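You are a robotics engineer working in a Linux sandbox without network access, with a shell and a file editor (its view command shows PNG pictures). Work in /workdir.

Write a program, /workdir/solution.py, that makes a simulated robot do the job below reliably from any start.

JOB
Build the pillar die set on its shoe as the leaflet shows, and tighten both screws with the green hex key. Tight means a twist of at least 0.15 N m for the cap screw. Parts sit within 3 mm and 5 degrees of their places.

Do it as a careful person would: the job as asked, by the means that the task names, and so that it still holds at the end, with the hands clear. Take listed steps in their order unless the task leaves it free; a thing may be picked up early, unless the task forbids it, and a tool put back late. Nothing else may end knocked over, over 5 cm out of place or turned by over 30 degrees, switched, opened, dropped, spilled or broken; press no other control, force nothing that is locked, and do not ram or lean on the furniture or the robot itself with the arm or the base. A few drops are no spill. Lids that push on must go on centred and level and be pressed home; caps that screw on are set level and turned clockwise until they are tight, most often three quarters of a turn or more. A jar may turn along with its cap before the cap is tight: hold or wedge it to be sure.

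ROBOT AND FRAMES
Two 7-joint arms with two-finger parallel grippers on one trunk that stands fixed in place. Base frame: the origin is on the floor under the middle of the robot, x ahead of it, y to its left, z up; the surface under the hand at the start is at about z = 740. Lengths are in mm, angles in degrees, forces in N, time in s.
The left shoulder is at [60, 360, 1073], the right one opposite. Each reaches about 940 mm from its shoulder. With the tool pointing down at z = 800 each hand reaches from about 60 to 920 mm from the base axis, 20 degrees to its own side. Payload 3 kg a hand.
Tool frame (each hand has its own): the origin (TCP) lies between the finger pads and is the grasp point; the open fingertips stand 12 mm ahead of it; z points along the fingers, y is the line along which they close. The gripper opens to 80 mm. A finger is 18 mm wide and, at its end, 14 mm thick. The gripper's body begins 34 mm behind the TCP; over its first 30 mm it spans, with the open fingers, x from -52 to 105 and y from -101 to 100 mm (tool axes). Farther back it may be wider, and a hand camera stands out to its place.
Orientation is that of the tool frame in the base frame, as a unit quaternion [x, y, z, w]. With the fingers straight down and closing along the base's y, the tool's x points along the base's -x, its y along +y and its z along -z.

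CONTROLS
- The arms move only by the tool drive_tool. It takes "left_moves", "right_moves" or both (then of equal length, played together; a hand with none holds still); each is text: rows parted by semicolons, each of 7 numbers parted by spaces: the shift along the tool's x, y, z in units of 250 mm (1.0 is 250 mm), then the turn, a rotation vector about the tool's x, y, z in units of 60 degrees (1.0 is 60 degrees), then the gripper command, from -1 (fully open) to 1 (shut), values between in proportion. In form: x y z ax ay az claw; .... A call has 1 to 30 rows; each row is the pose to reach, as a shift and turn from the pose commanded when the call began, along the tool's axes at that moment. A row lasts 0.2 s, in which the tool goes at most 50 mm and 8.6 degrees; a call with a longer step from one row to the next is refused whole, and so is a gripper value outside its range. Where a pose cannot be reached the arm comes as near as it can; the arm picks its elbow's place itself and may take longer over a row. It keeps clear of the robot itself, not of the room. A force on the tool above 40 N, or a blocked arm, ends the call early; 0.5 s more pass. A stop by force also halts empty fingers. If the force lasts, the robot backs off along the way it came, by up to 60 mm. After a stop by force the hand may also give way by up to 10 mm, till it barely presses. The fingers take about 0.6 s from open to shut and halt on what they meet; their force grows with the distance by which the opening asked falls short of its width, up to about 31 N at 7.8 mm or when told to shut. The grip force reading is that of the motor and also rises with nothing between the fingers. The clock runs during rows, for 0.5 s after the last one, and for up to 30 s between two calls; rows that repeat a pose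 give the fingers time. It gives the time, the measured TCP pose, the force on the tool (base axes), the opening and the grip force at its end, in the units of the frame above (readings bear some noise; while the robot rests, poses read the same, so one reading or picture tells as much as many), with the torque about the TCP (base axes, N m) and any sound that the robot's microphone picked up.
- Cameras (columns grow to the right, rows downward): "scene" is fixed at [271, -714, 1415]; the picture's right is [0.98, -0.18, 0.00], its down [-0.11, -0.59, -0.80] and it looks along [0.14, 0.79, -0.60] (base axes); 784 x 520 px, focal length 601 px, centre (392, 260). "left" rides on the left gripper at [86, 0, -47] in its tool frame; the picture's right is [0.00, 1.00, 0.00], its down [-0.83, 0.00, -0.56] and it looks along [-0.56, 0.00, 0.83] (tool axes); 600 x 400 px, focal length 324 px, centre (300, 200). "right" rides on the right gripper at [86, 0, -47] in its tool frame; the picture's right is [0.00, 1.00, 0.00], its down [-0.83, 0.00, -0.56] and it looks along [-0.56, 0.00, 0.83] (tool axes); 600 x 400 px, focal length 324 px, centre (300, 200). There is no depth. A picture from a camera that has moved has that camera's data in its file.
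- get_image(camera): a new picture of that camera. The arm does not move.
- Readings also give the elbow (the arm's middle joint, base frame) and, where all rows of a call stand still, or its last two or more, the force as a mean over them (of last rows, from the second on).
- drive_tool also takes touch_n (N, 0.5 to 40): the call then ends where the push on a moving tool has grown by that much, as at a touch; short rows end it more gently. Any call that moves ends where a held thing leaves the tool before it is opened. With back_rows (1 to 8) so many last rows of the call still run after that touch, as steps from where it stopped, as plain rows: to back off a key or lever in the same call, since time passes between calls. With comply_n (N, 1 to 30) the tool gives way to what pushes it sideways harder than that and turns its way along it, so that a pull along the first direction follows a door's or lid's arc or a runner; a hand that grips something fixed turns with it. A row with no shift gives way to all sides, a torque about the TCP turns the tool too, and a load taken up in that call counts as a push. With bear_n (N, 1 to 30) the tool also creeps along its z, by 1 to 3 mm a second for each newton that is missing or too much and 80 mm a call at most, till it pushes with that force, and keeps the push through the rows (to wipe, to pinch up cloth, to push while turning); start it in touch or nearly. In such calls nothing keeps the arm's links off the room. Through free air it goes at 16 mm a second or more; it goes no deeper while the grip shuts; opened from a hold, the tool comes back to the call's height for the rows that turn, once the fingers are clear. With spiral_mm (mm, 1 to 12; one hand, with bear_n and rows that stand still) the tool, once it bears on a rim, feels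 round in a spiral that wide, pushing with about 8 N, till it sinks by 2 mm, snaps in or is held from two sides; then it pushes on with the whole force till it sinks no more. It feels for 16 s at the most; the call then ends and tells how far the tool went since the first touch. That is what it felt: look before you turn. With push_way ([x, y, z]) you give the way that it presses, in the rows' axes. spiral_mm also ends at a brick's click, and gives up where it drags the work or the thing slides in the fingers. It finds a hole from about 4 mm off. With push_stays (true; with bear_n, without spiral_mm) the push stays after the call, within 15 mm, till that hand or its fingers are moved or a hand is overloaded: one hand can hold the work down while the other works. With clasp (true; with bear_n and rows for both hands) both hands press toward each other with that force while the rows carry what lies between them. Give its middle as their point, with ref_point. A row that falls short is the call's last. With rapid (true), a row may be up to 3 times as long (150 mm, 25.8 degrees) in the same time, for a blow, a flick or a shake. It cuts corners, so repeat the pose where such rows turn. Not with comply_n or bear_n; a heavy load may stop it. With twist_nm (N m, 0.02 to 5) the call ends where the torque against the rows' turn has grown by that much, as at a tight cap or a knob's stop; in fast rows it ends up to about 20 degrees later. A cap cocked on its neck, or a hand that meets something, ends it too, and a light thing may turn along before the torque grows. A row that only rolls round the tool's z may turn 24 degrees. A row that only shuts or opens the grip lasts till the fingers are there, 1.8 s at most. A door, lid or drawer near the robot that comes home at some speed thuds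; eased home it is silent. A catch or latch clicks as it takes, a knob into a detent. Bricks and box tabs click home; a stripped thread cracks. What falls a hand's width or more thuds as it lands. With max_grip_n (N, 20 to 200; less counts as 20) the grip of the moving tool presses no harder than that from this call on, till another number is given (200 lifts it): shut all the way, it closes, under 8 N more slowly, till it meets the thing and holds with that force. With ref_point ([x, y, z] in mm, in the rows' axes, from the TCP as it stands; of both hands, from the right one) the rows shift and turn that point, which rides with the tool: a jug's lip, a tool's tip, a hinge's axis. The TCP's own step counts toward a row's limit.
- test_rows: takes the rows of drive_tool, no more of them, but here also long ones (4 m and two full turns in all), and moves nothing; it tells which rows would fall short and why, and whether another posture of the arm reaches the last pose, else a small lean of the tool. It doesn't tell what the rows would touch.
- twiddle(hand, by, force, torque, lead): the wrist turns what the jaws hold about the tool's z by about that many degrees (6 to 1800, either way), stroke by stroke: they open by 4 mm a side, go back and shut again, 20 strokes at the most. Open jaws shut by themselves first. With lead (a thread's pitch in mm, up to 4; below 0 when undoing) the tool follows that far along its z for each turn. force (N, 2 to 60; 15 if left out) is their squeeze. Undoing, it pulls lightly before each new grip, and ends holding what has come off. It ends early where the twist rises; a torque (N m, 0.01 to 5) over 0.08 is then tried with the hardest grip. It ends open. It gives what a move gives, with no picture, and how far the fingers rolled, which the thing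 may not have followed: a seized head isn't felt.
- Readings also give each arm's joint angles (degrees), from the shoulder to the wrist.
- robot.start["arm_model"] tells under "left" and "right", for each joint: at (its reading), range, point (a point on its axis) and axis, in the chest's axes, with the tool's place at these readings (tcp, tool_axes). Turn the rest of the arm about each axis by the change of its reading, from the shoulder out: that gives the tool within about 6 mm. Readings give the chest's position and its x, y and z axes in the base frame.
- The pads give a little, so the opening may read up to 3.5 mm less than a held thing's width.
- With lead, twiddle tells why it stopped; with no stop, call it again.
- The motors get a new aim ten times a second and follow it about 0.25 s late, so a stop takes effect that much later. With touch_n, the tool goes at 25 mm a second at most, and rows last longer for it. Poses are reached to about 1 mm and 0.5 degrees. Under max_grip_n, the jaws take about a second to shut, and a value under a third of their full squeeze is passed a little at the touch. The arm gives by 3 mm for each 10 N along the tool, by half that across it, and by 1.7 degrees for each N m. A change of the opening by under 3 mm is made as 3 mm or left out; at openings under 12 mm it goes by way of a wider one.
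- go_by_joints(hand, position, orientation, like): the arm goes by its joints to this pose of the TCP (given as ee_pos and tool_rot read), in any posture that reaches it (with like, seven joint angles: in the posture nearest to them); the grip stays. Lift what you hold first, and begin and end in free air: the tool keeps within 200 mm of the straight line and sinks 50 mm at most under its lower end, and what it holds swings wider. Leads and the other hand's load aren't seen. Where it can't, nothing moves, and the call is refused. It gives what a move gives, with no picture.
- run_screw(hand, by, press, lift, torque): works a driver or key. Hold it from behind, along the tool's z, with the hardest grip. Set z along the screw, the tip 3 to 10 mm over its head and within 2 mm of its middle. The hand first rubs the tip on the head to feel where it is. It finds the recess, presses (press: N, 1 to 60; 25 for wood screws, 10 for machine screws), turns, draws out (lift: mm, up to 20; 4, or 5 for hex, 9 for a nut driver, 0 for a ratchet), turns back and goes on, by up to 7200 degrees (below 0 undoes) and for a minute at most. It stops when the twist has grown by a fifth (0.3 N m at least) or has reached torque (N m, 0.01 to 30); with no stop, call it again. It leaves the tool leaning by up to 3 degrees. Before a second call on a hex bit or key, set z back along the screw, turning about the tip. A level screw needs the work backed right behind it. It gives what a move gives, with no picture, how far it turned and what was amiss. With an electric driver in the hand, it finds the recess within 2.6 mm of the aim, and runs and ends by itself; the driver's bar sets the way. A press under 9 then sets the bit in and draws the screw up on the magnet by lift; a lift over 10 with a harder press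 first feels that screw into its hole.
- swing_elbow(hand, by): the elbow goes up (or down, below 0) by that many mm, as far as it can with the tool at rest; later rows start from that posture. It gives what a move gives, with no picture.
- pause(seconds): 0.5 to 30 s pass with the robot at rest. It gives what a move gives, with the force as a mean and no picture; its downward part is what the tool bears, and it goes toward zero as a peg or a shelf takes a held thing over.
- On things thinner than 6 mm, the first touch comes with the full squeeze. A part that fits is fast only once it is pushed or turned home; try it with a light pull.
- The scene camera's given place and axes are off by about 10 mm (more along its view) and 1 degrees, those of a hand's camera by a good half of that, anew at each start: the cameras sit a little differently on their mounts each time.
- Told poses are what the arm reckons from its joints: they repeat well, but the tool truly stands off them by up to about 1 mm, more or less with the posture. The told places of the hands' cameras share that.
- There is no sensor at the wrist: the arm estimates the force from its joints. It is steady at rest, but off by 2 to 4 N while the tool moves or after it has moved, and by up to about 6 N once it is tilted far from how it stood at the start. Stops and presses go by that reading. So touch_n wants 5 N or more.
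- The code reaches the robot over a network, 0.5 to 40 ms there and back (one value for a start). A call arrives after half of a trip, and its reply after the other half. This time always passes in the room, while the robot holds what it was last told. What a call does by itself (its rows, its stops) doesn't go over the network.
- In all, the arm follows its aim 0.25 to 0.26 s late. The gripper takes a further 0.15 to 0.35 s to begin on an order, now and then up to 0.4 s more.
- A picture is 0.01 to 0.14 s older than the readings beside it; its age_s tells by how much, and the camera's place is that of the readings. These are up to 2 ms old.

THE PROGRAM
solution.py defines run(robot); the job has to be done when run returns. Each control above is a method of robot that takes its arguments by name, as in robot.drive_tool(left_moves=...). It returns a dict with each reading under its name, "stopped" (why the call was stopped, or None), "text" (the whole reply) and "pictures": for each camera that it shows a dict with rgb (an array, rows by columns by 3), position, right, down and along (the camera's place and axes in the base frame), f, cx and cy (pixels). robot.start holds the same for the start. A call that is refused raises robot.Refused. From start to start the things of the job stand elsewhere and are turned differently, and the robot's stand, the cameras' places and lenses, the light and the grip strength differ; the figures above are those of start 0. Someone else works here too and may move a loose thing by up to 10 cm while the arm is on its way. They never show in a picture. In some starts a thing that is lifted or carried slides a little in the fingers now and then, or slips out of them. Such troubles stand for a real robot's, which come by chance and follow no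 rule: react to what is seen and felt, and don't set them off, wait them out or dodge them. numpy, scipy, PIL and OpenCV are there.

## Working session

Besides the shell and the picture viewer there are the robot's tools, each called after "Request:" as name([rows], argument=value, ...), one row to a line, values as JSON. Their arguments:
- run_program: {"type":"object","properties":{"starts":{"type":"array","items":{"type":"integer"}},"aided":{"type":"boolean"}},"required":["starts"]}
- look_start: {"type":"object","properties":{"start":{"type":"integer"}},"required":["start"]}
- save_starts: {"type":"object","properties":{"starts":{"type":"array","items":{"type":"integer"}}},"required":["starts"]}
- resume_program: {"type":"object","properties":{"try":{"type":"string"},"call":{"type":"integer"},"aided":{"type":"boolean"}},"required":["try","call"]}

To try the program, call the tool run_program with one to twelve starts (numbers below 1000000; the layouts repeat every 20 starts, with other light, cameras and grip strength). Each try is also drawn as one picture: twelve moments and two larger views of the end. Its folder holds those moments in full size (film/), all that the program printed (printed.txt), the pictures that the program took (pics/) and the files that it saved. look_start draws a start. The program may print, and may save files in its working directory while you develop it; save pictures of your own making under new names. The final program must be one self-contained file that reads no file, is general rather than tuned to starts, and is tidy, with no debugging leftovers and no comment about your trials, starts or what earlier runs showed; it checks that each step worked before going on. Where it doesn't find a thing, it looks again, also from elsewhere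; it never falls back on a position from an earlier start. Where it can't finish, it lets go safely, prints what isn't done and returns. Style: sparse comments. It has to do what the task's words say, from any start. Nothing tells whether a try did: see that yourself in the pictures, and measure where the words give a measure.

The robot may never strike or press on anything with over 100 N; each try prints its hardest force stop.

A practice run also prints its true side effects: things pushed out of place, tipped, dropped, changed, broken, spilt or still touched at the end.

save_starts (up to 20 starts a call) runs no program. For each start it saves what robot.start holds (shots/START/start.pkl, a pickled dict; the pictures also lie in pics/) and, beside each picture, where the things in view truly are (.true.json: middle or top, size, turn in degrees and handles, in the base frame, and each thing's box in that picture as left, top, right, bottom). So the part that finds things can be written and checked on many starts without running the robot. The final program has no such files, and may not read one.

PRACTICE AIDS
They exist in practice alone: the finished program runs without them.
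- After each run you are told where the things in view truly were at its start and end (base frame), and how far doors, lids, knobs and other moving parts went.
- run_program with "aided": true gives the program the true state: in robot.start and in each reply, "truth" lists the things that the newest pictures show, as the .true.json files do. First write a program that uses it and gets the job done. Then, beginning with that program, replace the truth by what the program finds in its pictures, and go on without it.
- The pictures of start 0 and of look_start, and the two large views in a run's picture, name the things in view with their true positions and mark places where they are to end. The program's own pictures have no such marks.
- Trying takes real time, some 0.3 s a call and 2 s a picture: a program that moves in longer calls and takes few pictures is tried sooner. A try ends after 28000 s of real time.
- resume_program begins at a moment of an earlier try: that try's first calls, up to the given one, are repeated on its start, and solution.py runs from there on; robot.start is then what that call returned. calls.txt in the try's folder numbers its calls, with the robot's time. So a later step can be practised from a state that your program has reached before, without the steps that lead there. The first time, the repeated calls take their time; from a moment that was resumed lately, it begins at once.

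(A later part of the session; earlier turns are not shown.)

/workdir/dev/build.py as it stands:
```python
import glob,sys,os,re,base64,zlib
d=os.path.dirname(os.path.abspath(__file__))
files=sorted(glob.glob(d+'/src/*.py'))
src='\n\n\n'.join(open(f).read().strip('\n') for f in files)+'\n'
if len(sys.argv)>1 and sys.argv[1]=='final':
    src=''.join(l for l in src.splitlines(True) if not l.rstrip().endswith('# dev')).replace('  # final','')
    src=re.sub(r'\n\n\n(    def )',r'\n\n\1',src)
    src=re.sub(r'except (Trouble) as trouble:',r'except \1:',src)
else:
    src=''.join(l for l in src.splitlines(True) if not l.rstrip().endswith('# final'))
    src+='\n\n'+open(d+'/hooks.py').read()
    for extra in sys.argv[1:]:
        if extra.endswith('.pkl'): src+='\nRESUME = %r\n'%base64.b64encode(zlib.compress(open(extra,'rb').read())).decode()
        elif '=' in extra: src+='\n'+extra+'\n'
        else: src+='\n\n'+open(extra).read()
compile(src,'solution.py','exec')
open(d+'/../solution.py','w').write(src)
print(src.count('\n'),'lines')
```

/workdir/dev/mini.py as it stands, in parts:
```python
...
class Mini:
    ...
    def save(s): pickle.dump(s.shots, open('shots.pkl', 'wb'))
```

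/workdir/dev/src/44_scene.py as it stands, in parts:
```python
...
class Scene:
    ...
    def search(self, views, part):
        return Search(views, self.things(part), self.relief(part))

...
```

```bash
cd /workdir/dev; cp -r src src_bak028; python3 build.py final; grep -nE 'note\(|# dev|# final|RESUME|sketch\(|keep\(|checkpoint|open\(' ../solution.py | head; cp ../solution.py final028.py; sed -n '/^def run/,$p' ../solution.py; free -m
```

```text
2262 lines
def run(robot):
    job = Job(robot)
    setbacks = Trouble, Lost, robot.Refused
    try:
        job.carry_out()
    except Exception as setback:
        print(f'Stopped: {setback}.')
        with contextlib.suppress(*setbacks):
            job.fitter.recover()
    with contextlib.suppress(*setbacks):
        job.cell.withdraw()
    print('Not done: ' + ', '.join(job.undone()) + '.' if job.undone() else 'The die set is built and both screws are tight.')
               total        used        free      shared  buff/cache   available
Mem:            3984         357        3604          13         273        3626
Swap:              0           0           0
```

Request:
run_program(starts=[180,183,185,187,189,192,193,195,198,199])

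```text
start 180: the program ran to its end; ended at 1412 s after 951 calls; force stops 0; side effects: none; picture: runs/028_start180/film.png
truly, at the start (base frame, mm): guide pillar middle [607.0, 272.0, 809.0], turned -90.0 degrees; dowel middle [607.0, 187.0, 775.0], turned -90.0 degrees; urethane spring middle [551.0, 255.0, 777.0], turned -169.0 degrees; guide bush middle [407.0, 268.0, 767.0], turned -123.0 degrees; guide pillar middle [607.0, 227.0, 809.0], turned -90.0 degrees; dowel middle [607.0, 153.0, 775.0], turned -90.0 degrees; urethane spring middle [487.0, 209.0, 777.0], turned 63.0 degrees; guide bush middle [565.0, 139.0, 767.0], turned -100.0 degrees; die plate middle [372.0, -14.0, 757.0], turned -104.0 degrees; die button middle [387.0, 90.0, 762.0], turned 75.0 degrees; stripper bridge middle [518.0, -290.0, 757.0], turned 58.0 degrees; blue top plate middle [597.0, 10.0, 759.0], turned -90.0 degrees; headed punch middle [387.0, -133.0, 774.0], turned -57.0 degrees; shank plate middle [432.0, -221.0, 771.0], turned -1.0 degrees; cap screw middle [616.0, 121.0, 757.0], turned -75.0 degrees; cap screw middle [627.0, -105.0, 757.0], turned -142.0 degrees
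truly, at the end (base frame, mm): guide pillar middle [480.0, -54.0, 811.0], turned 95.0 degrees; urethane spring middle [480.0, -54.0, 799.0], turned 82.0 degrees; guide bush middle [481.0, 74.0, 839.0], turned -177.0 degrees; guide pillar middle [480.0, 74.0, 811.0], turned 148.0 degrees; urethane spring middle [481.0, 75.0, 799.0], turned 21.0 degrees; guide bush middle [480.0, -54.0, 839.0], turned -47.0 degrees; die plate middle [480.0, 10.0, 780.0], turned -89.0 degrees; stripper bridge middle [480.0, 10.0, 795.0], turned 90.0 degrees; blue top plate middle [481.0, 10.0, 837.0], turned -90.0 degrees; shank plate middle [481.0, 10.0, 863.0], turned 90.0 degrees; cap screw middle [481.0, 37.0, 852.0], turned 57.0 degrees; cap screw middle [481.0, -17.0, 852.0], turned -84.0 degrees; green hex key middle [609.0, -249.0, 818.0], turned 1.0 degrees; pillar set board middle [505.0, 10.0, 763.0], turned -90.0 degrees; die shoe middle [480.0, 10.0, 763.0], turned -90.0 degrees; pillar die set leaflet middle [801.0, 115.0, 873.0], turned -89.0 degrees
The die set is built and both screws are tight.

start 183: the program ran to its end; ended at 1378 s after 937 calls; force stops 0; side effects: none; picture: runs/028_start183/film.png
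truly, at the start (base frame, mm): guide pillar middle [707.0, 272.0, 809.0], turned -90.0 degrees; dowel middle [707.0, 187.0, 775.0], turned -90.0 degrees; urethane spring middle [635.0, 268.0, 777.0], turned -90.0 degrees; guide bush middle [573.0, 268.0, 767.0], turned -90.0 degrees; guide pillar middle [707.0, 227.0, 809.0], turned -90.0 degrees; dowel middle [707.0, 153.0, 775.0], turned -90.0 degrees; urethane spring middle [649.0, 179.0, 777.0], turned -147.0 degrees; guide bush middle [489.0, 30.0, 767.0], turned 104.0 degrees; die plate middle [494.0, 251.0, 758.0], turned -31.0 degrees; die button middle [456.0, 138.0, 751.0], turned 92.0 degrees; stripper bridge middle [535.0, -261.0, 761.0], turned 66.0 degrees; blue top plate middle [697.0, 10.0, 759.0], turned -90.0 degrees; headed punch middle [672.0, -222.0, 774.0], turned 171.0 degrees; shank plate middle [615.0, -141.0, 771.0], turned 69.0 degrees; cap screw middle [745.0, 69.0, 751.0], turned 14.0 degrees; cap screw middle [678.0, -127.0, 758.0], turned -15.0 degrees
truly, at the end (base frame, mm): guide pillar middle [579.0, -54.0, 811.0], turned 91.0 degrees; urethane spring middle [579.0, -54.0, 799.0], turned -126.0 degrees; guide bush middle [579.0, -54.0, 839.0], turned 100.0 degrees; guide pillar middle [580.0, 74.0, 811.0], turned 135.0 degrees; urethane spring middle [581.0, 74.0, 799.0], turned -57.0 degrees; guide bush middle [581.0, 74.0, 839.0], turned 60.0 degrees; die plate middle [580.0, 10.0, 780.0], turned -90.0 degrees; stripper bridge middle [580.0, 10.0, 795.0], turned 90.0 degrees; blue top plate middle [579.0, 10.0, 837.0], turned -90.0 degrees; shank plate middle [579.0, 10.0, 863.0], turned 90.0 degrees; cap screw middle [579.0, -17.0, 852.0], turned -61.0 degrees; cap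 screw middle [580.0, 37.0, 852.0], turned 11.0 degrees; green hex key middle [708.0, -252.0, 818.0], turned 1.0 degrees; die shoe middle [580.0, 10.0, 763.0], turned -90.0 degrees; pillar set board middle [605.0, 10.0, 763.0], turned -90.0 degrees; pillar die set leaflet middle [917.0, 2.0, 873.0], turned -77.0 degrees
The die set is built and both screws are tight.

start 185: the program ran to its end; ended at 1417 s after 915 calls; force stops 0; side effects: none; picture: runs/028_start185/film.png
truly, at the start (base frame, mm): guide pillar middle [557.0, 172.0, 809.0], turned -90.0 degrees; dowel middle [557.0, 87.0, 775.0], turned -90.0 degrees; urethane spring middle [434.0, 86.0, 777.0], turned 75.0 degrees; guide bush middle [495.0, 182.0, 767.0], turned 105.0 degrees; guide pillar middle [557.0, 127.0, 809.0], turned -90.0 degrees; dowel middle [557.0, 53.0, 775.0], turned -90.0 degrees; urethane spring middle [507.0, 69.0, 777.0], turned 95.0 degrees; guide bush middle [326.0, 13.0, 767.0], turned -161.0 degrees; die plate middle [357.0, 115.0, 758.0], turned -90.0 degrees; die button middle [335.0, 224.0, 751.0], turned 2.0 degrees; stripper bridge middle [333.0, -310.0, 757.0], turned -148.0 degrees; blue top plate middle [547.0, -90.0, 759.0], turned -90.0 degrees; headed punch middle [450.0, -202.0, 774.0], turned 130.0 degrees; shank plate middle [482.0, -354.0, 771.0], turned 82.0 degrees; cap screw middle [384.0, -212.0, 757.0], turned 7.0 degrees; cap screw middle [507.0, -224.0, 757.0], turned 106.0 degrees
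truly, at the end (base frame, mm): guide pillar middle [430.0, -154.0, 811.0], turned -45.0 degrees; urethane spring middle [429.0, -154.0, 799.0], turned 135.0 degrees; guide bush middle [429.0, -153.0, 839.0], turned 40.0 degrees; guide pillar middle [430.0, -26.0, 811.0], turned -168.0 degrees; urethane spring middle [431.0, -26.0, 799.0], turned 129.0 degrees; guide bush middle [430.0, -26.0, 839.0], turned -61.0 degrees; die plate middle [431.0, -90.0, 780.0], turned 91.0 degrees; stripper bridge middle [430.0, -90.0, 795.0], turned -89.0 degrees; blue top plate middle [430.0, -90.0, 837.0], turned -90.0 degrees; shank plate middle [431.0, -90.0, 863.0], turned 90.0 degrees; cap screw middle [430.0, -117.0, 852.0], turned -69.0 degrees; cap screw middle [430.0, -63.0, 852.0], turned 62.0 degrees; green hex key middle [558.0, -351.0, 818.0], turned 0.0 degrees; pillar die set leaflet middle [730.0, 19.0, 873.0], turned -97.0 degrees; pillar set board middle [455.0, -90.0, 763.0], turned -90.0 degrees; die shoe middle [430.0, -90.0, 763.0], turned -90.0 degrees
The die set is built and both screws are tight.

start 187: the program ran to its end; ended at 1627 s after 1057 calls; force stops 0; side effects: none; picture: runs/028_start187/film.png
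truly, at the start (base frame, mm): guide pillar middle [557.0, 322.0, 809.0], turned -90.0 degrees; dowel middle [557.0, 237.0, 775.0], turned -90.0 degrees; urethane spring middle [332.0, 55.0, 777.0], turned -92.0 degrees; guide bush middle [423.0, 318.0, 767.0], turned -90.0 degrees; guide pillar middle [557.0, 277.0, 809.0], turned -90.0 degrees; dowel middle [557.0, 203.0, 775.0], turned -90.0 degrees; urethane spring middle [350.0, 228.0, 777.0], turned 37.0 degrees; guide bush middle [435.0, 181.0, 767.0], turned 6.0 degrees; die plate middle [327.0, 358.0, 756.0], turned 66.0 degrees; die button middle [331.0, 171.0, 762.0], turned 166.0 degrees; stripper bridge middle [327.0, -74.0, 761.0], turned -87.0 degrees; blue top plate middle [547.0, 60.0, 759.0], turned -90.0 degrees; headed punch middle [596.0, -127.0, 762.0], turned -147.0 degrees; shank plate middle [460.0, -83.0, 771.0], turned -115.0 degrees; cap screw middle [394.0, -244.0, 745.0], turned 25.0 degrees; cap screw middle [422.0, -191.0, 757.0], turned -176.0 degrees
truly, at the end (base frame, mm): guide pillar middle [429.0, -4.0, 811.0], turned 101.0 degrees; urethane spring middle [430.0, 124.0, 799.0], turned -12.0 degrees; guide bush middle [430.0, 124.0, 839.0], turned -92.0 degrees; guide pillar middle [430.0, 124.0, 811.0], turned 113.0 degrees; urethane spring middle [429.0, -4.0, 799.0], turned -5.0 degrees; guide bush middle [429.0, -4.0, 839.0], turned 146.0 degrees; die plate middle [430.0, 61.0, 780.0], turned -90.0 degrees; blue top plate middle [430.0, 60.0, 837.0], turned -90.0 degrees; shank plate middle [429.0, 60.0, 863.0], turned -90.0 degrees; cap screw middle [429.0, 33.0, 852.0], turned -56.0 degrees; cap screw middle [430.0, 87.0, 852.0], turned 8.0 degrees; green hex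 key middle [557.0, -202.0, 818.0], turned 0.0 degrees; die shoe middle [430.0, 60.0, 763.0], turned -90.0 degrees; pillar set board middle [455.0, 60.0, 763.0], turned -90.0 degrees; pillar die set leaflet middle [754.0, 149.0, 873.0], turned -78.0 degrees
The die set is built and both screws are tight.

start 189: the program ran to its end; ended at 1368 s after 896 calls; force stops 0; side effects: none; picture: runs/028_start189/film.png
truly, at the start (base frame, mm): guide pillar middle [607.0, 322.0, 809.0], turned -90.0 degrees; dowel middle [607.0, 237.0, 775.0], turned -90.0 degrees; urethane spring middle [551.0, 257.0, 777.0], turned 80.0 degrees; guide bush middle [404.0, 389.0, 754.0], turned 1.0 degrees; guide pillar middle [607.0, 277.0, 809.0], turned -90.0 degrees; dowel middle [607.0, 203.0, 775.0], turned -90.0 degrees; urethane spring middle [498.0, 251.0, 777.0], turned 123.0 degrees; guide bush middle [376.0, 61.0, 767.0], turned -89.0 degrees; die plate middle [407.0, 265.0, 758.0], turned -90.0 degrees; die button middle [462.0, 184.0, 762.0], turned 162.0 degrees; stripper bridge middle [334.0, -110.0, 749.0], turned -92.0 degrees; blue top plate middle [597.0, 60.0, 759.0], turned -90.0 degrees; headed punch middle [641.0, 249.0, 762.0], turned -33.0 degrees; shank plate middle [387.0, 130.0, 771.0], turned 112.0 degrees; cap screw middle [448.0, -219.0, 757.0], turned 107.0 degrees; cap screw middle [489.0, -139.0, 757.0], turned -145.0 degrees
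truly, at the end (base frame, mm): guide pillar middle [480.0, -4.0, 811.0], turned 179.0 degrees; urethane spring middle [480.0, -4.0, 799.0], turned 81.0 degrees; guide bush middle [480.0, 123.0, 839.0], turned -23.0 degrees; guide pillar middle [480.0, 124.0, 811.0], turned -150.0 degrees; urethane spring middle [480.0, 124.0, 799.0], turned 79.0 degrees; guide bush middle [480.0, -5.0, 839.0], turned -55.0 degrees; die plate middle [480.0, 59.0, 780.0], turned -90.0 degrees; blue top plate middle [481.0, 59.0, 837.0], turned -90.0 degrees; shank plate middle [481.0, 59.0, 863.0], turned 90.0 degrees; cap screw middle [481.0, 86.0, 857.0], turned 28.0 degrees; cap screw middle [491.0, 16.0, 857.0], turned -78.0 degrees; green hex key middle [607.0, -202.0, 818.0], turned 0.0 degrees; die shoe middle [480.0, 60.0, 763.0], turned -90.0 degrees; pillar set board middle [505.0, 60.0, 763.0], turned -90.0 degrees; pillar die set leaflet middle [804.0, 123.0, 873.0], turned -85.0 degrees
Stopped: the cap screw was not found.
Not done: fitting the cap screw on the right, tightening the cap screw on the left, tightening the cap screw on the right.

start 192: the program ran to its end; ended at 1222 s after 862 calls; force stops 0; side effects: none; picture: runs/028_start192/film.png
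truly, at the start (base frame, mm): guide pillar middle [757.0, 222.0, 809.0], turned -90.0 degrees; dowel middle [757.0, 137.0, 775.0], turned -90.0 degrees; urethane spring middle [713.0, 165.0, 777.0], turned -53.0 degrees; guide bush middle [627.0, 229.0, 767.0], turned -117.0 degrees; guide pillar middle [757.0, 177.0, 809.0], turned -90.0 degrees; dowel middle [757.0, 103.0, 775.0], turned -90.0 degrees; urethane spring middle [561.0, 85.0, 777.0], turned -73.0 degrees; guide bush middle [623.0, 156.0, 767.0], turned -90.0 degrees; die plate middle [540.0, 262.0, 755.0], turned 171.0 degrees; die button middle [763.0, 69.0, 762.0], turned 12.0 degrees; stripper bridge middle [525.0, -3.0, 757.0], turned 41.0 degrees; blue top plate middle [747.0, -40.0, 759.0], turned -90.0 degrees; headed punch middle [619.0, 109.0, 774.0], turned 117.0 degrees; shank plate middle [646.0, -288.0, 771.0], turned 13.0 degrees; cap screw middle [564.0, -131.0, 757.0], turned 143.0 degrees; green hex key middle [757.0, -302.0, 818.0], turned 0.0 degrees
truly, at the end (base frame, mm): guide pillar middle [630.0, -104.0, 811.0], turned -150.0 degrees; urethane spring middle [630.0, 25.0, 799.0], turned 47.0 degrees; guide bush middle [630.0, -103.0, 839.0], turned -71.0 degrees; guide pillar middle [630.0, 24.0, 811.0], turned -139.0 degrees; urethane spring middle [630.0, -103.0, 799.0], turned -118.0 degrees; guide bush middle [630.0, 25.0, 839.0], turned -76.0 degrees; die plate middle [630.0, -40.0, 780.0], turned -89.0 degrees; blue top plate middle [630.0, -40.0, 837.0], turned -90.0 degrees; shank plate middle [630.0, -39.0, 863.0], turned 90.0 degrees; cap screw middle [630.0, -13.0, 852.0], turned 135.0 degrees; cap screw middle [630.0, -67.0, 852.0], turned 105.0 degrees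; green hex key middle [756.0, -305.0, 818.0], turned 0.0 degrees; die shoe middle [630.0, -40.0, 763.0], turned -90.0 degrees; pillar set board middle [655.0, -40.0, 763.0], turned -90.0 degrees
The die set is built and both screws are tight.

start 193: the program ran to its end; ended at 1267 s after 840 calls; force stops 0; side effects: none; picture: runs/028_start193/film.png
truly, at the start (base frame, mm): guide pillar middle [557.0, 122.0, 809.0], turned -90.0 degrees; dowel middle [557.0, 37.0, 775.0], turned -90.0 degrees; urethane spring middle [491.0, 148.0, 777.0], turned 30.0 degrees; guide bush middle [435.0, 167.0, 760.0], turned -157.0 degrees; guide pillar middle [557.0, 77.0, 809.0], turned -90.0 degrees; dowel middle [557.0, 3.0, 775.0], turned -90.0 degrees; urethane spring middle [482.0, 16.0, 777.0], turned -111.0 degrees; guide bush middle [349.0, -162.0, 767.0], turned 166.0 degrees; die plate middle [396.0, 56.0, 758.0], turned 47.0 degrees; die button middle [304.0, -21.0, 751.0], turned 90.0 degrees; stripper bridge middle [322.0, -291.0, 757.0], turned 123.0 degrees; blue top plate middle [547.0, -140.0, 759.0], turned -90.0 degrees; headed punch middle [319.0, -396.0, 762.0], turned 33.0 degrees; shank plate middle [445.0, -311.0, 771.0], turned -111.0 degrees; cap screw middle [492.0, -320.0, 757.0], turned 143.0 degrees; cap screw middle [382.0, -338.0, 757.0], turned 120.0 degrees
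truly, at the end (base frame, mm): guide pillar middle [430.0, -204.0, 811.0], turned -151.0 degrees; urethane spring middle [430.0, -204.0, 799.0], turned 75.0 degrees; guide bush middle [430.0, -205.0, 839.0], turned 176.0 degrees; guide pillar middle [430.0, -76.0, 811.0], turned -149.0 degrees; urethane spring middle [431.0, -76.0, 799.0], turned -154.0 degrees; guide bush middle [430.0, -77.0, 839.0], turned 142.0 degrees; die plate middle [431.0, -140.0, 780.0], turned -90.0 degrees; stripper bridge middle [430.0, -140.0, 795.0], turned -90.0 degrees; blue top plate middle [430.0, -141.0, 837.0], turned -89.0 degrees; shank plate middle [431.0, -140.0, 863.0], turned -90.0 degrees; cap screw middle [430.0, -168.0, 852.0], turned -47.0 degrees; cap screw middle [430.0, -114.0, 852.0], turned 27.0 degrees; green hex key middle [558.0, -401.0, 818.0], turned 0.0 degrees; die shoe middle [430.0, -140.0, 763.0], turned -90.0 degrees; pillar set board middle [455.0, -140.0, 763.0], turned -90.0 degrees; pillar die set leaflet middle [762.0, -198.0, 873.0], turned -75.0 degrees
The die set is built and both screws are tight.

start 195: the program ran to its end; ended at 1325 s after 881 calls; force stops 0; side effects: none; picture: runs/028_start195/film.png
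truly, at the start (base frame, mm): guide pillar middle [607.0, 222.0, 809.0], turned -90.0 degrees; dowel middle [607.0, 137.0, 775.0], turned -90.0 degrees; urethane spring middle [548.0, 129.0, 777.0], turned 26.0 degrees; guide bush middle [406.0, 243.0, 767.0], turned 50.0 degrees; guide pillar middle [607.0, 177.0, 809.0], turned -90.0 degrees; dowel middle [607.0, 103.0, 775.0], turned -90.0 degrees; urethane spring middle [419.0, 93.0, 777.0], turned -16.0 degrees; guide bush middle [443.0, 162.0, 767.0], turned -98.0 degrees; die plate middle [494.0, 258.0, 756.0], turned -34.0 degrees; die button middle [387.0, -6.0, 762.0], turned -95.0 degrees; stripper bridge middle [359.0, -181.0, 752.0], turned 98.0 degrees; blue top plate middle [597.0, -40.0, 759.0], turned -90.0 degrees; headed punch middle [642.0, -239.0, 762.0], turned -96.0 degrees; shank plate middle [458.0, -250.0, 771.0], turned -149.0 degrees; cap screw middle [526.0, -156.0, 757.0], turned 158.0 degrees; cap screw middle [403.0, -57.0, 757.0], turned 75.0 degrees
truly, at the end (base frame, mm): guide pillar middle [479.0, -104.0, 811.0], turned 89.0 degrees; urethane spring middle [479.0, -104.0, 799.0], turned 66.0 degrees; guide bush middle [479.0, -104.0, 839.0], turned -120.0 degrees; guide pillar middle [480.0, 24.0, 811.0], turned 148.0 degrees; urethane spring middle [480.0, 24.0, 799.0], turned -53.0 degrees; die plate middle [481.0, -40.0, 780.0], turned -90.0 degrees; stripper bridge middle [480.0, -41.0, 795.0], turned 88.0 degrees; blue top plate middle [479.0, -41.0, 837.0], turned -91.0 degrees; shank plate middle [479.0, -40.0, 863.0], turned -90.0 degrees; cap screw middle [479.0, -68.0, 852.0], turned -74.0 degrees; green hex key middle [608.0, -305.0, 818.0], turned 0.0 degrees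; pillar die set leaflet middle [809.0, -123.0, 873.0], turned -82.0 degrees; die shoe middle [480.0, -40.0, 763.0], turned -90.0 degrees; pillar set board middle [505.0, -40.0, 763.0], turned -90.0 degrees
The die set is built and both screws are tight.

start 198: the program ran to its end; ended at 1209 s after 805 calls; force stops 0; side effects: none; picture: runs/028_start198/film.png
truly, at the start (base frame, mm): guide pillar middle [557.0, 222.0, 809.0], turned -90.0 degrees; dowel middle [557.0, 137.0, 775.0], turned -90.0 degrees; urethane spring middle [500.0, 104.0, 777.0], turned 72.0 degrees; guide bush middle [468.0, 245.0, 767.0], turned 115.0 degrees; guide pillar middle [557.0, 177.0, 809.0], turned -90.0 degrees; dowel middle [557.0, 103.0, 775.0], turned -90.0 degrees; urethane spring middle [435.0, 117.0, 777.0], turned -46.0 degrees; guide bush middle [367.0, 86.0, 767.0], turned 24.0 degrees; die plate middle [357.0, 212.0, 758.0], turned -76.0 degrees; die button middle [345.0, 38.0, 762.0], turned 111.0 degrees; stripper bridge middle [451.0, -339.0, 757.0], turned 61.0 degrees; blue top plate middle [547.0, -40.0, 759.0], turned -90.0 degrees; headed punch middle [507.0, -337.0, 762.0], turned 58.0 degrees; shank plate middle [364.0, -328.0, 771.0], turned 71.0 degrees; cap screw middle [413.0, -214.0, 757.0], turned 115.0 degrees; cap screw middle [344.0, -87.0, 757.0], turned 55.0 degrees
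truly, at the end (base frame, mm): guide pillar middle [430.0, -104.0, 811.0], turned 105.0 degrees; urethane spring middle [431.0, 25.0, 799.0], turned -48.0 degrees; guide bush middle [431.0, 25.0, 839.0], turned 124.0 degrees; guide pillar middle [431.0, 24.0, 811.0], turned 134.0 degrees; urethane spring middle [429.0, -104.0, 799.0], turned -147.0 degrees; guide bush middle [429.0, -103.0, 839.0], turned -24.0 degrees; die plate middle [430.0, -40.0, 780.0], turned -89.0 degrees; blue top plate middle [430.0, -39.0, 837.0], turned -90.0 degrees; shank plate middle [430.0, -40.0, 863.0], turned 90.0 degrees; cap screw middle [430.0, -12.0, 852.0], turned 39.0 degrees; cap screw middle [430.0, -66.0, 852.0], turned -67.0 degrees; green hex key middle [558.0, -302.0, 818.0], turned -1.0 degrees; pillar die set leaflet middle [718.0, 34.0, 873.0], turned -87.0 degrees; die shoe middle [430.0, -40.0, 763.0], turned -90.0 degrees; pillar set board middle [455.0, -40.0, 763.0], turned -90.0 degrees
The die set is built and both screws are tight.

start 199: the program ran to its end; ended at 1288 s after 896 calls; force stops 0; side effects: none; picture: runs/028_start199/film.png
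truly, at the start (base frame, mm): guide pillar middle [657.0, 272.0, 809.0], turned -90.0 degrees; dowel middle [657.0, 187.0, 775.0], turned -90.0 degrees; urethane spring middle [534.0, 159.0, 777.0], turned 178.0 degrees; guide bush middle [519.0, 316.0, 760.0], turned -23.0 degrees; guide pillar middle [657.0, 227.0, 809.0], turned -90.0 degrees; dowel middle [657.0, 153.0, 775.0], turned -90.0 degrees; urethane spring middle [602.0, 279.0, 777.0], turned 119.0 degrees; guide bush middle [389.0, 89.0, 754.0], turned -97.0 degrees; die plate middle [436.0, 245.0, 758.0], turned -110.0 degrees; die button middle [602.0, 123.0, 762.0], turned -106.0 degrees; stripper bridge middle [549.0, -283.0, 757.0], turned -91.0 degrees; blue top plate middle [647.0, 10.0, 759.0], turned -90.0 degrees; headed punch middle [469.0, -224.0, 774.0], turned 157.0 degrees; shank plate middle [504.0, -125.0, 771.0], turned -179.0 degrees; cap screw middle [579.0, -142.0, 757.0], turned 92.0 degrees; cap screw middle [632.0, -289.0, 751.0], turned -71.0 degrees
truly, at the end (base frame, mm): guide pillar middle [530.0, -54.0, 811.0], turned 150.0 degrees; urethane spring middle [529.0, -54.0, 799.0], turned 66.0 degrees; guide bush middle [531.0, 74.0, 839.0], turned -116.0 degrees; guide pillar middle [530.0, 74.0, 811.0], turned -168.0 degrees; urethane spring middle [531.0, 74.0, 799.0], turned -159.0 degrees; guide bush middle [530.0, -54.0, 839.0], turned -38.0 degrees; die plate middle [531.0, 10.0, 780.0], turned -89.0 degrees; die button middle [530.0, 10.0, 784.0], turned -110.0 degrees; stripper bridge middle [531.0, 10.0, 795.0], turned -89.0 degrees; blue top plate middle [530.0, 10.0, 837.0], turned -90.0 degrees; shank plate middle [530.0, 10.0, 863.0], turned -90.0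 degrees; cap screw middle [530.0, 37.0, 852.0], turned 50.0 degrees; cap screw middle [530.0, -17.0, 852.0], turned -73.0 degrees; green hex key middle [655.0, -255.0, 818.0], turned -1.0 degrees; die shoe middle [530.0, 10.0, 763.0], turned -90.0 degrees; pillar set board middle [555.0, 10.0, 763.0], turned -90.0 degrees
The die set is built and both screws are tight.
```

View /workdir/runs/028_start189/film.png

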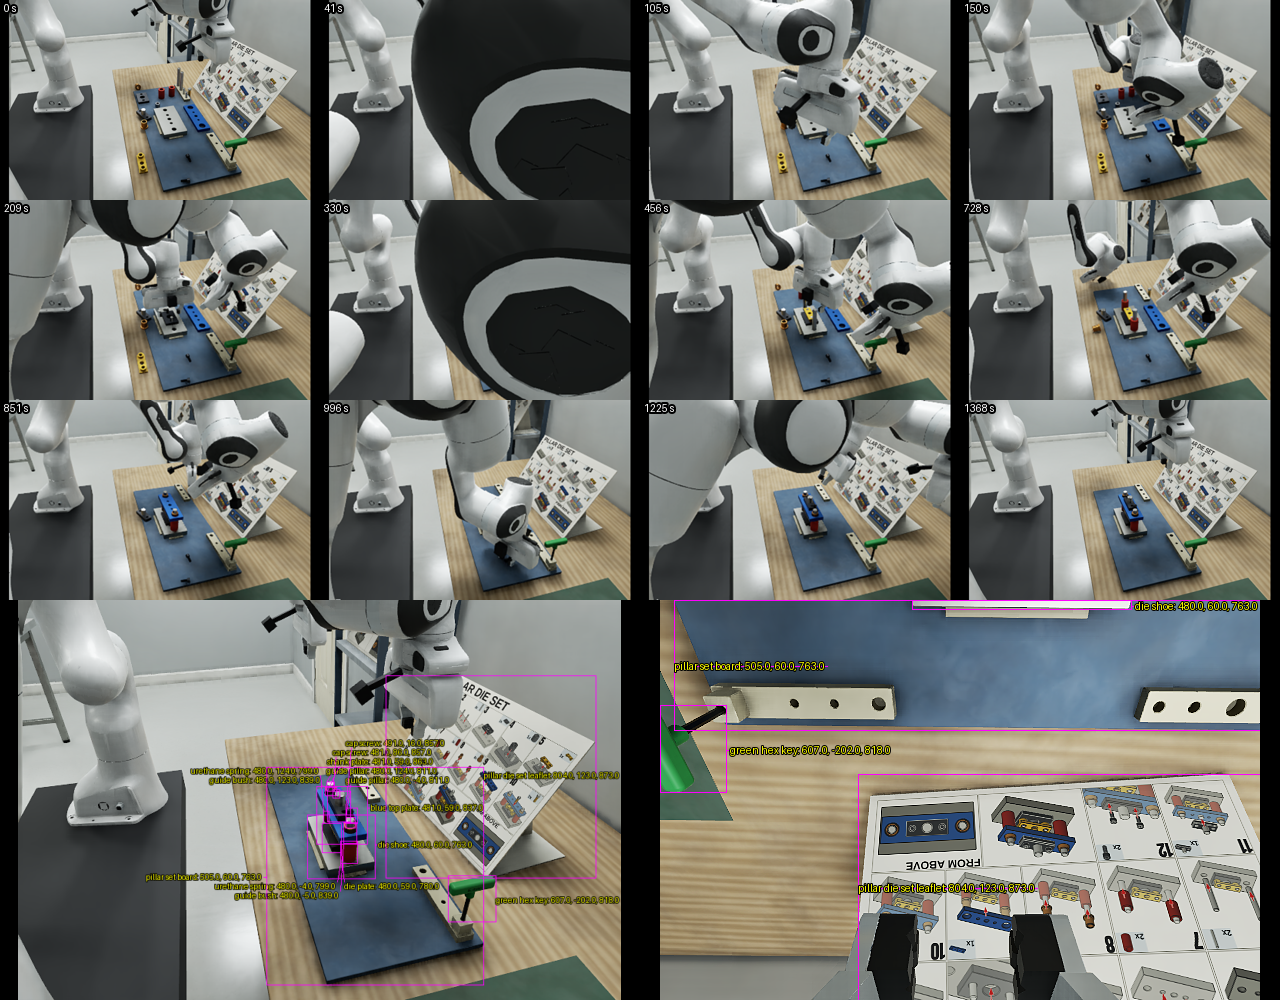

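View /workdir/runs/028_start195/film.png

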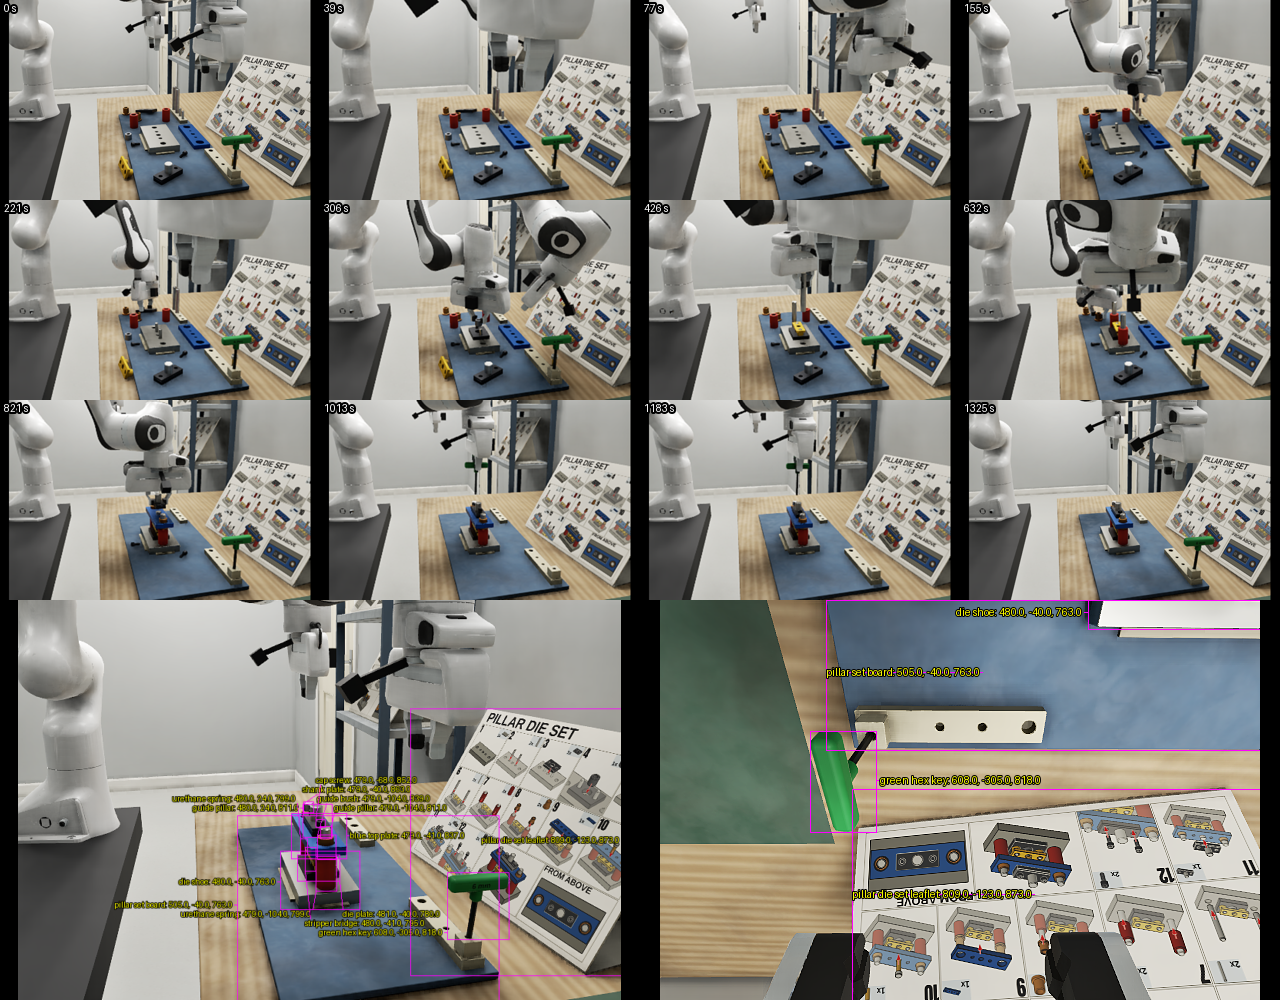

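```bash
cd /workdir/runs/028_start189; ls; ls pics | wc -l; ls pics | tail -5; ls film; wc -l calls.txt; grep -n -i 'left the tool\|thud' calls.txt | head; sed -n '640,760p' calls.txt | cut -c1-150
```

```text
calls.txt
film
film.png
pics
printed.txt
solution.py
396
946_left.png
950_right.json
950_right.png
954_right.json
954_right.png
00_0s.png
01_41s.png
02_105s.png
03_150s.png
04_209s.png
05_330s.png
06_456s.png
07_728s.png
08_851s.png
09_996s.png
10_1225s.png
11_1368s.png
896 calls.txt
640 1000.4 s go_by_joints
641 1001.4 s pause
642 1001.4 s get_image
643 1004.9 s go_by_joints
644 1005.9 s pause
645 1006.0 s get_image
646 1009.6 s go_by_joints
647 1010.6 s pause
648 1010.7 s get_image
649 1013.8 s drive_tool
650 1016.4 s go_by_joints
651 1019.9 s go_by_joints
652 1021.8 s drive_tool
653 1022.8 s pause
654 1022.8 s get_image
655 1024.0 s drive_tool
656 1026.0 s drive_tool
657 1027.5 s drive_tool
658 1028.6 s drive_tool
659 1030.1 s drive_tool
660 1031.9 s drive_tool
661 1035.8 s go_by_joints
662 1036.7 s drive_tool
663 1037.8 s pause
664 1037.8 s get_image
665 1041.3 s go_by_joints
666 1042.3 s pause
667 1042.3 s get_image
668 1045.3 s drive_tool
669 1046.3 s pause
670 1046.3 s get_image
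671 1047.3 s pause
672 1047.4 s get_image
673 1049.1 s drive_tool
674 1050.6 s drive_tool
675 1051.7 s drive_tool
676 1052.7 s pause
677 1052.7 s get_image
678 1053.7 s pause
679 1053.7 s get_image
680 1056.2 s drive_tool
681 1057.8 s drive_tool
682 1062.4 s drive_tool
683 1063.6 s drive_tool
684 1064.6 s pause
685 1065.9 s drive_tool
686 1067.0 s drive_tool
687 1068.0 s pause
688 1068.0 s get_image
689 1069.0 s pause
690 1069.1 s get_image
691 1070.9 s go_by_joints
692 1071.9 s pause
693 1071.9 s get_image
694 1076.0 s go_by_joints
695 1077.1 s pause
696 1077.1 s get_image
697 1078.9 s go_by_joints
698 1079.9 s pause
699 1080.0 s get_image
700 1083.6 s go_by_joints
701 1084.6 s pause
702 1084.7 s get_image
703 1091.0 s go_by_joints
704 1092.0 s pause
705 1092.0 s get_image
706 1095.0 s go_by_joints
707 1096.0 s pause
708 1096.0 s get_image
709 1099.2 s go_by_joints
710 1100.2 s pause
711 1100.2 s get_image
712 1103.4 s go_by_joints
713 1104.5 s pause
714 1104.5 s get_image
715 1108.0 s go_by_joints
716 1110.4 s go_by_joints
717 1111.4 s pause
718 1111.4 s get_image
719 1112.8 s go_by_joints
720 1113.8 s pause
721 1113.9 s get_image
722 1116.7 s go_by_joints
723 1117.7 s pause
724 1117.7 s get_image
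725 1120.8 s go_by_joints
726 1121.9 s pause
727 1121.9 s get_image
728 1124.5 s go_by_joints
729 1125.5 s pause
730 1125.5 s get_image
731 1131.2 s go_by_joints
732 1133.1 s go_by_joints
733 1134.1 s pause
734 1134.1 s get_image
735 1135.5 s go_by_joints
736 1136.5 s pause
737 1136.5 s get_image
738 1140.3 s go_by_joints
739 1141.3 s pause
740 1141.3 s get_image
741 1143.4 s go_by_joints
742 1144.4 s pause
743 1144.4 s get_image
744 1147.9 s go_by_joints
745 1148.9 s pause
746 1149.0 s get_image
747 1151.3 s go_by_joints
748 1152.4 s pause
749 1152.4 s get_image
750 1155.5 s go_by_joints
751 1156.5 s pause
752 1156.5 s get_image
753 1159.5 s go_by_joints
754 1160.5 s pause
755 1160.5 s get_image
756 1163.9 s go_by_joints
757 1164.9 s pause
758 1164.9 s get_image
759 1168.4 s go_by_joints
760 1169.4 s pause
```

```bash
cd /workdir/runs/028_start189; python3 - <<'E'
import glob,re
from PIL import Image, ImageDraw
fs=sorted(glob.glob('pics/*.png'),key=lambda f:int(re.search(r'(\d+)_',f).group(1)))
calls=[l.split() for l in open('calls.txt')]
imgs=[c for c in calls if c[-1]=='get_image']
print(len(fs),len(imgs))
own=fs[-len(imgs):]
sel=[(c,f) for c,f in zip(imgs,own) if 625<=int(c[0])<=700]
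print(sel)
W=Image.new('RGB',(4*450,5*300))
for k,(c,f) in enumerate(sel[-20:]):
    im=Image.open(f).convert('RGB').resize((450,300)); ImageDraw.Draw(im).text((3,3),c[0]+' '+f[5:],fill=(255,255,0))
    W.paste(im,(k%4*450,k//4*300))
W.save('/tmp/m189.png')
E
```

```text
198 195
[(['632', '989.3', 's', 'get_image'], 'pics/685_right.png'), (['642', '1001.4', 's', 'get_image'], 'pics/696_right.png'), (['645', '1006.0', 's', 'get_image'], 'pics/699_right.png'), (['648', '1010.7', 's', 'get_image'], 'pics/702_right.png'), (['654', '1022.8', 's', 'get_image'], 'pics/708_left.png'), (['664', '1037.8', 's', 'get_image'], 'pics/718_left.png'), (['667', '1042.3', 's', 'get_image'], 'pics/721_right.png'), (['670', '1046.3', 's', 'get_image'], 'pics/724_left.png'), (['672', '1047.4', 's', 'get_image'], 'pics/726_right.png'), (['677', '1052.7', 's', 'get_image'], 'pics/732_left.png'), (['679', '1053.7', 's', 'get_image'], 'pics/734_right.png'), (['688', '1068.0', 's', 'get_image'], 'pics/743_left.png'), (['690', '1069.1', 's', 'get_image'], 'pics/745_right.png'), (['693', '1071.9', 's', 'get_image'], 'pics/748_left.png'), (['696', '1077.1', 's', 'get_image'], 'pics/751_left.png'), (['699', '1080.0', 's', 'get_image'], 'pics/754_left.png')]
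```

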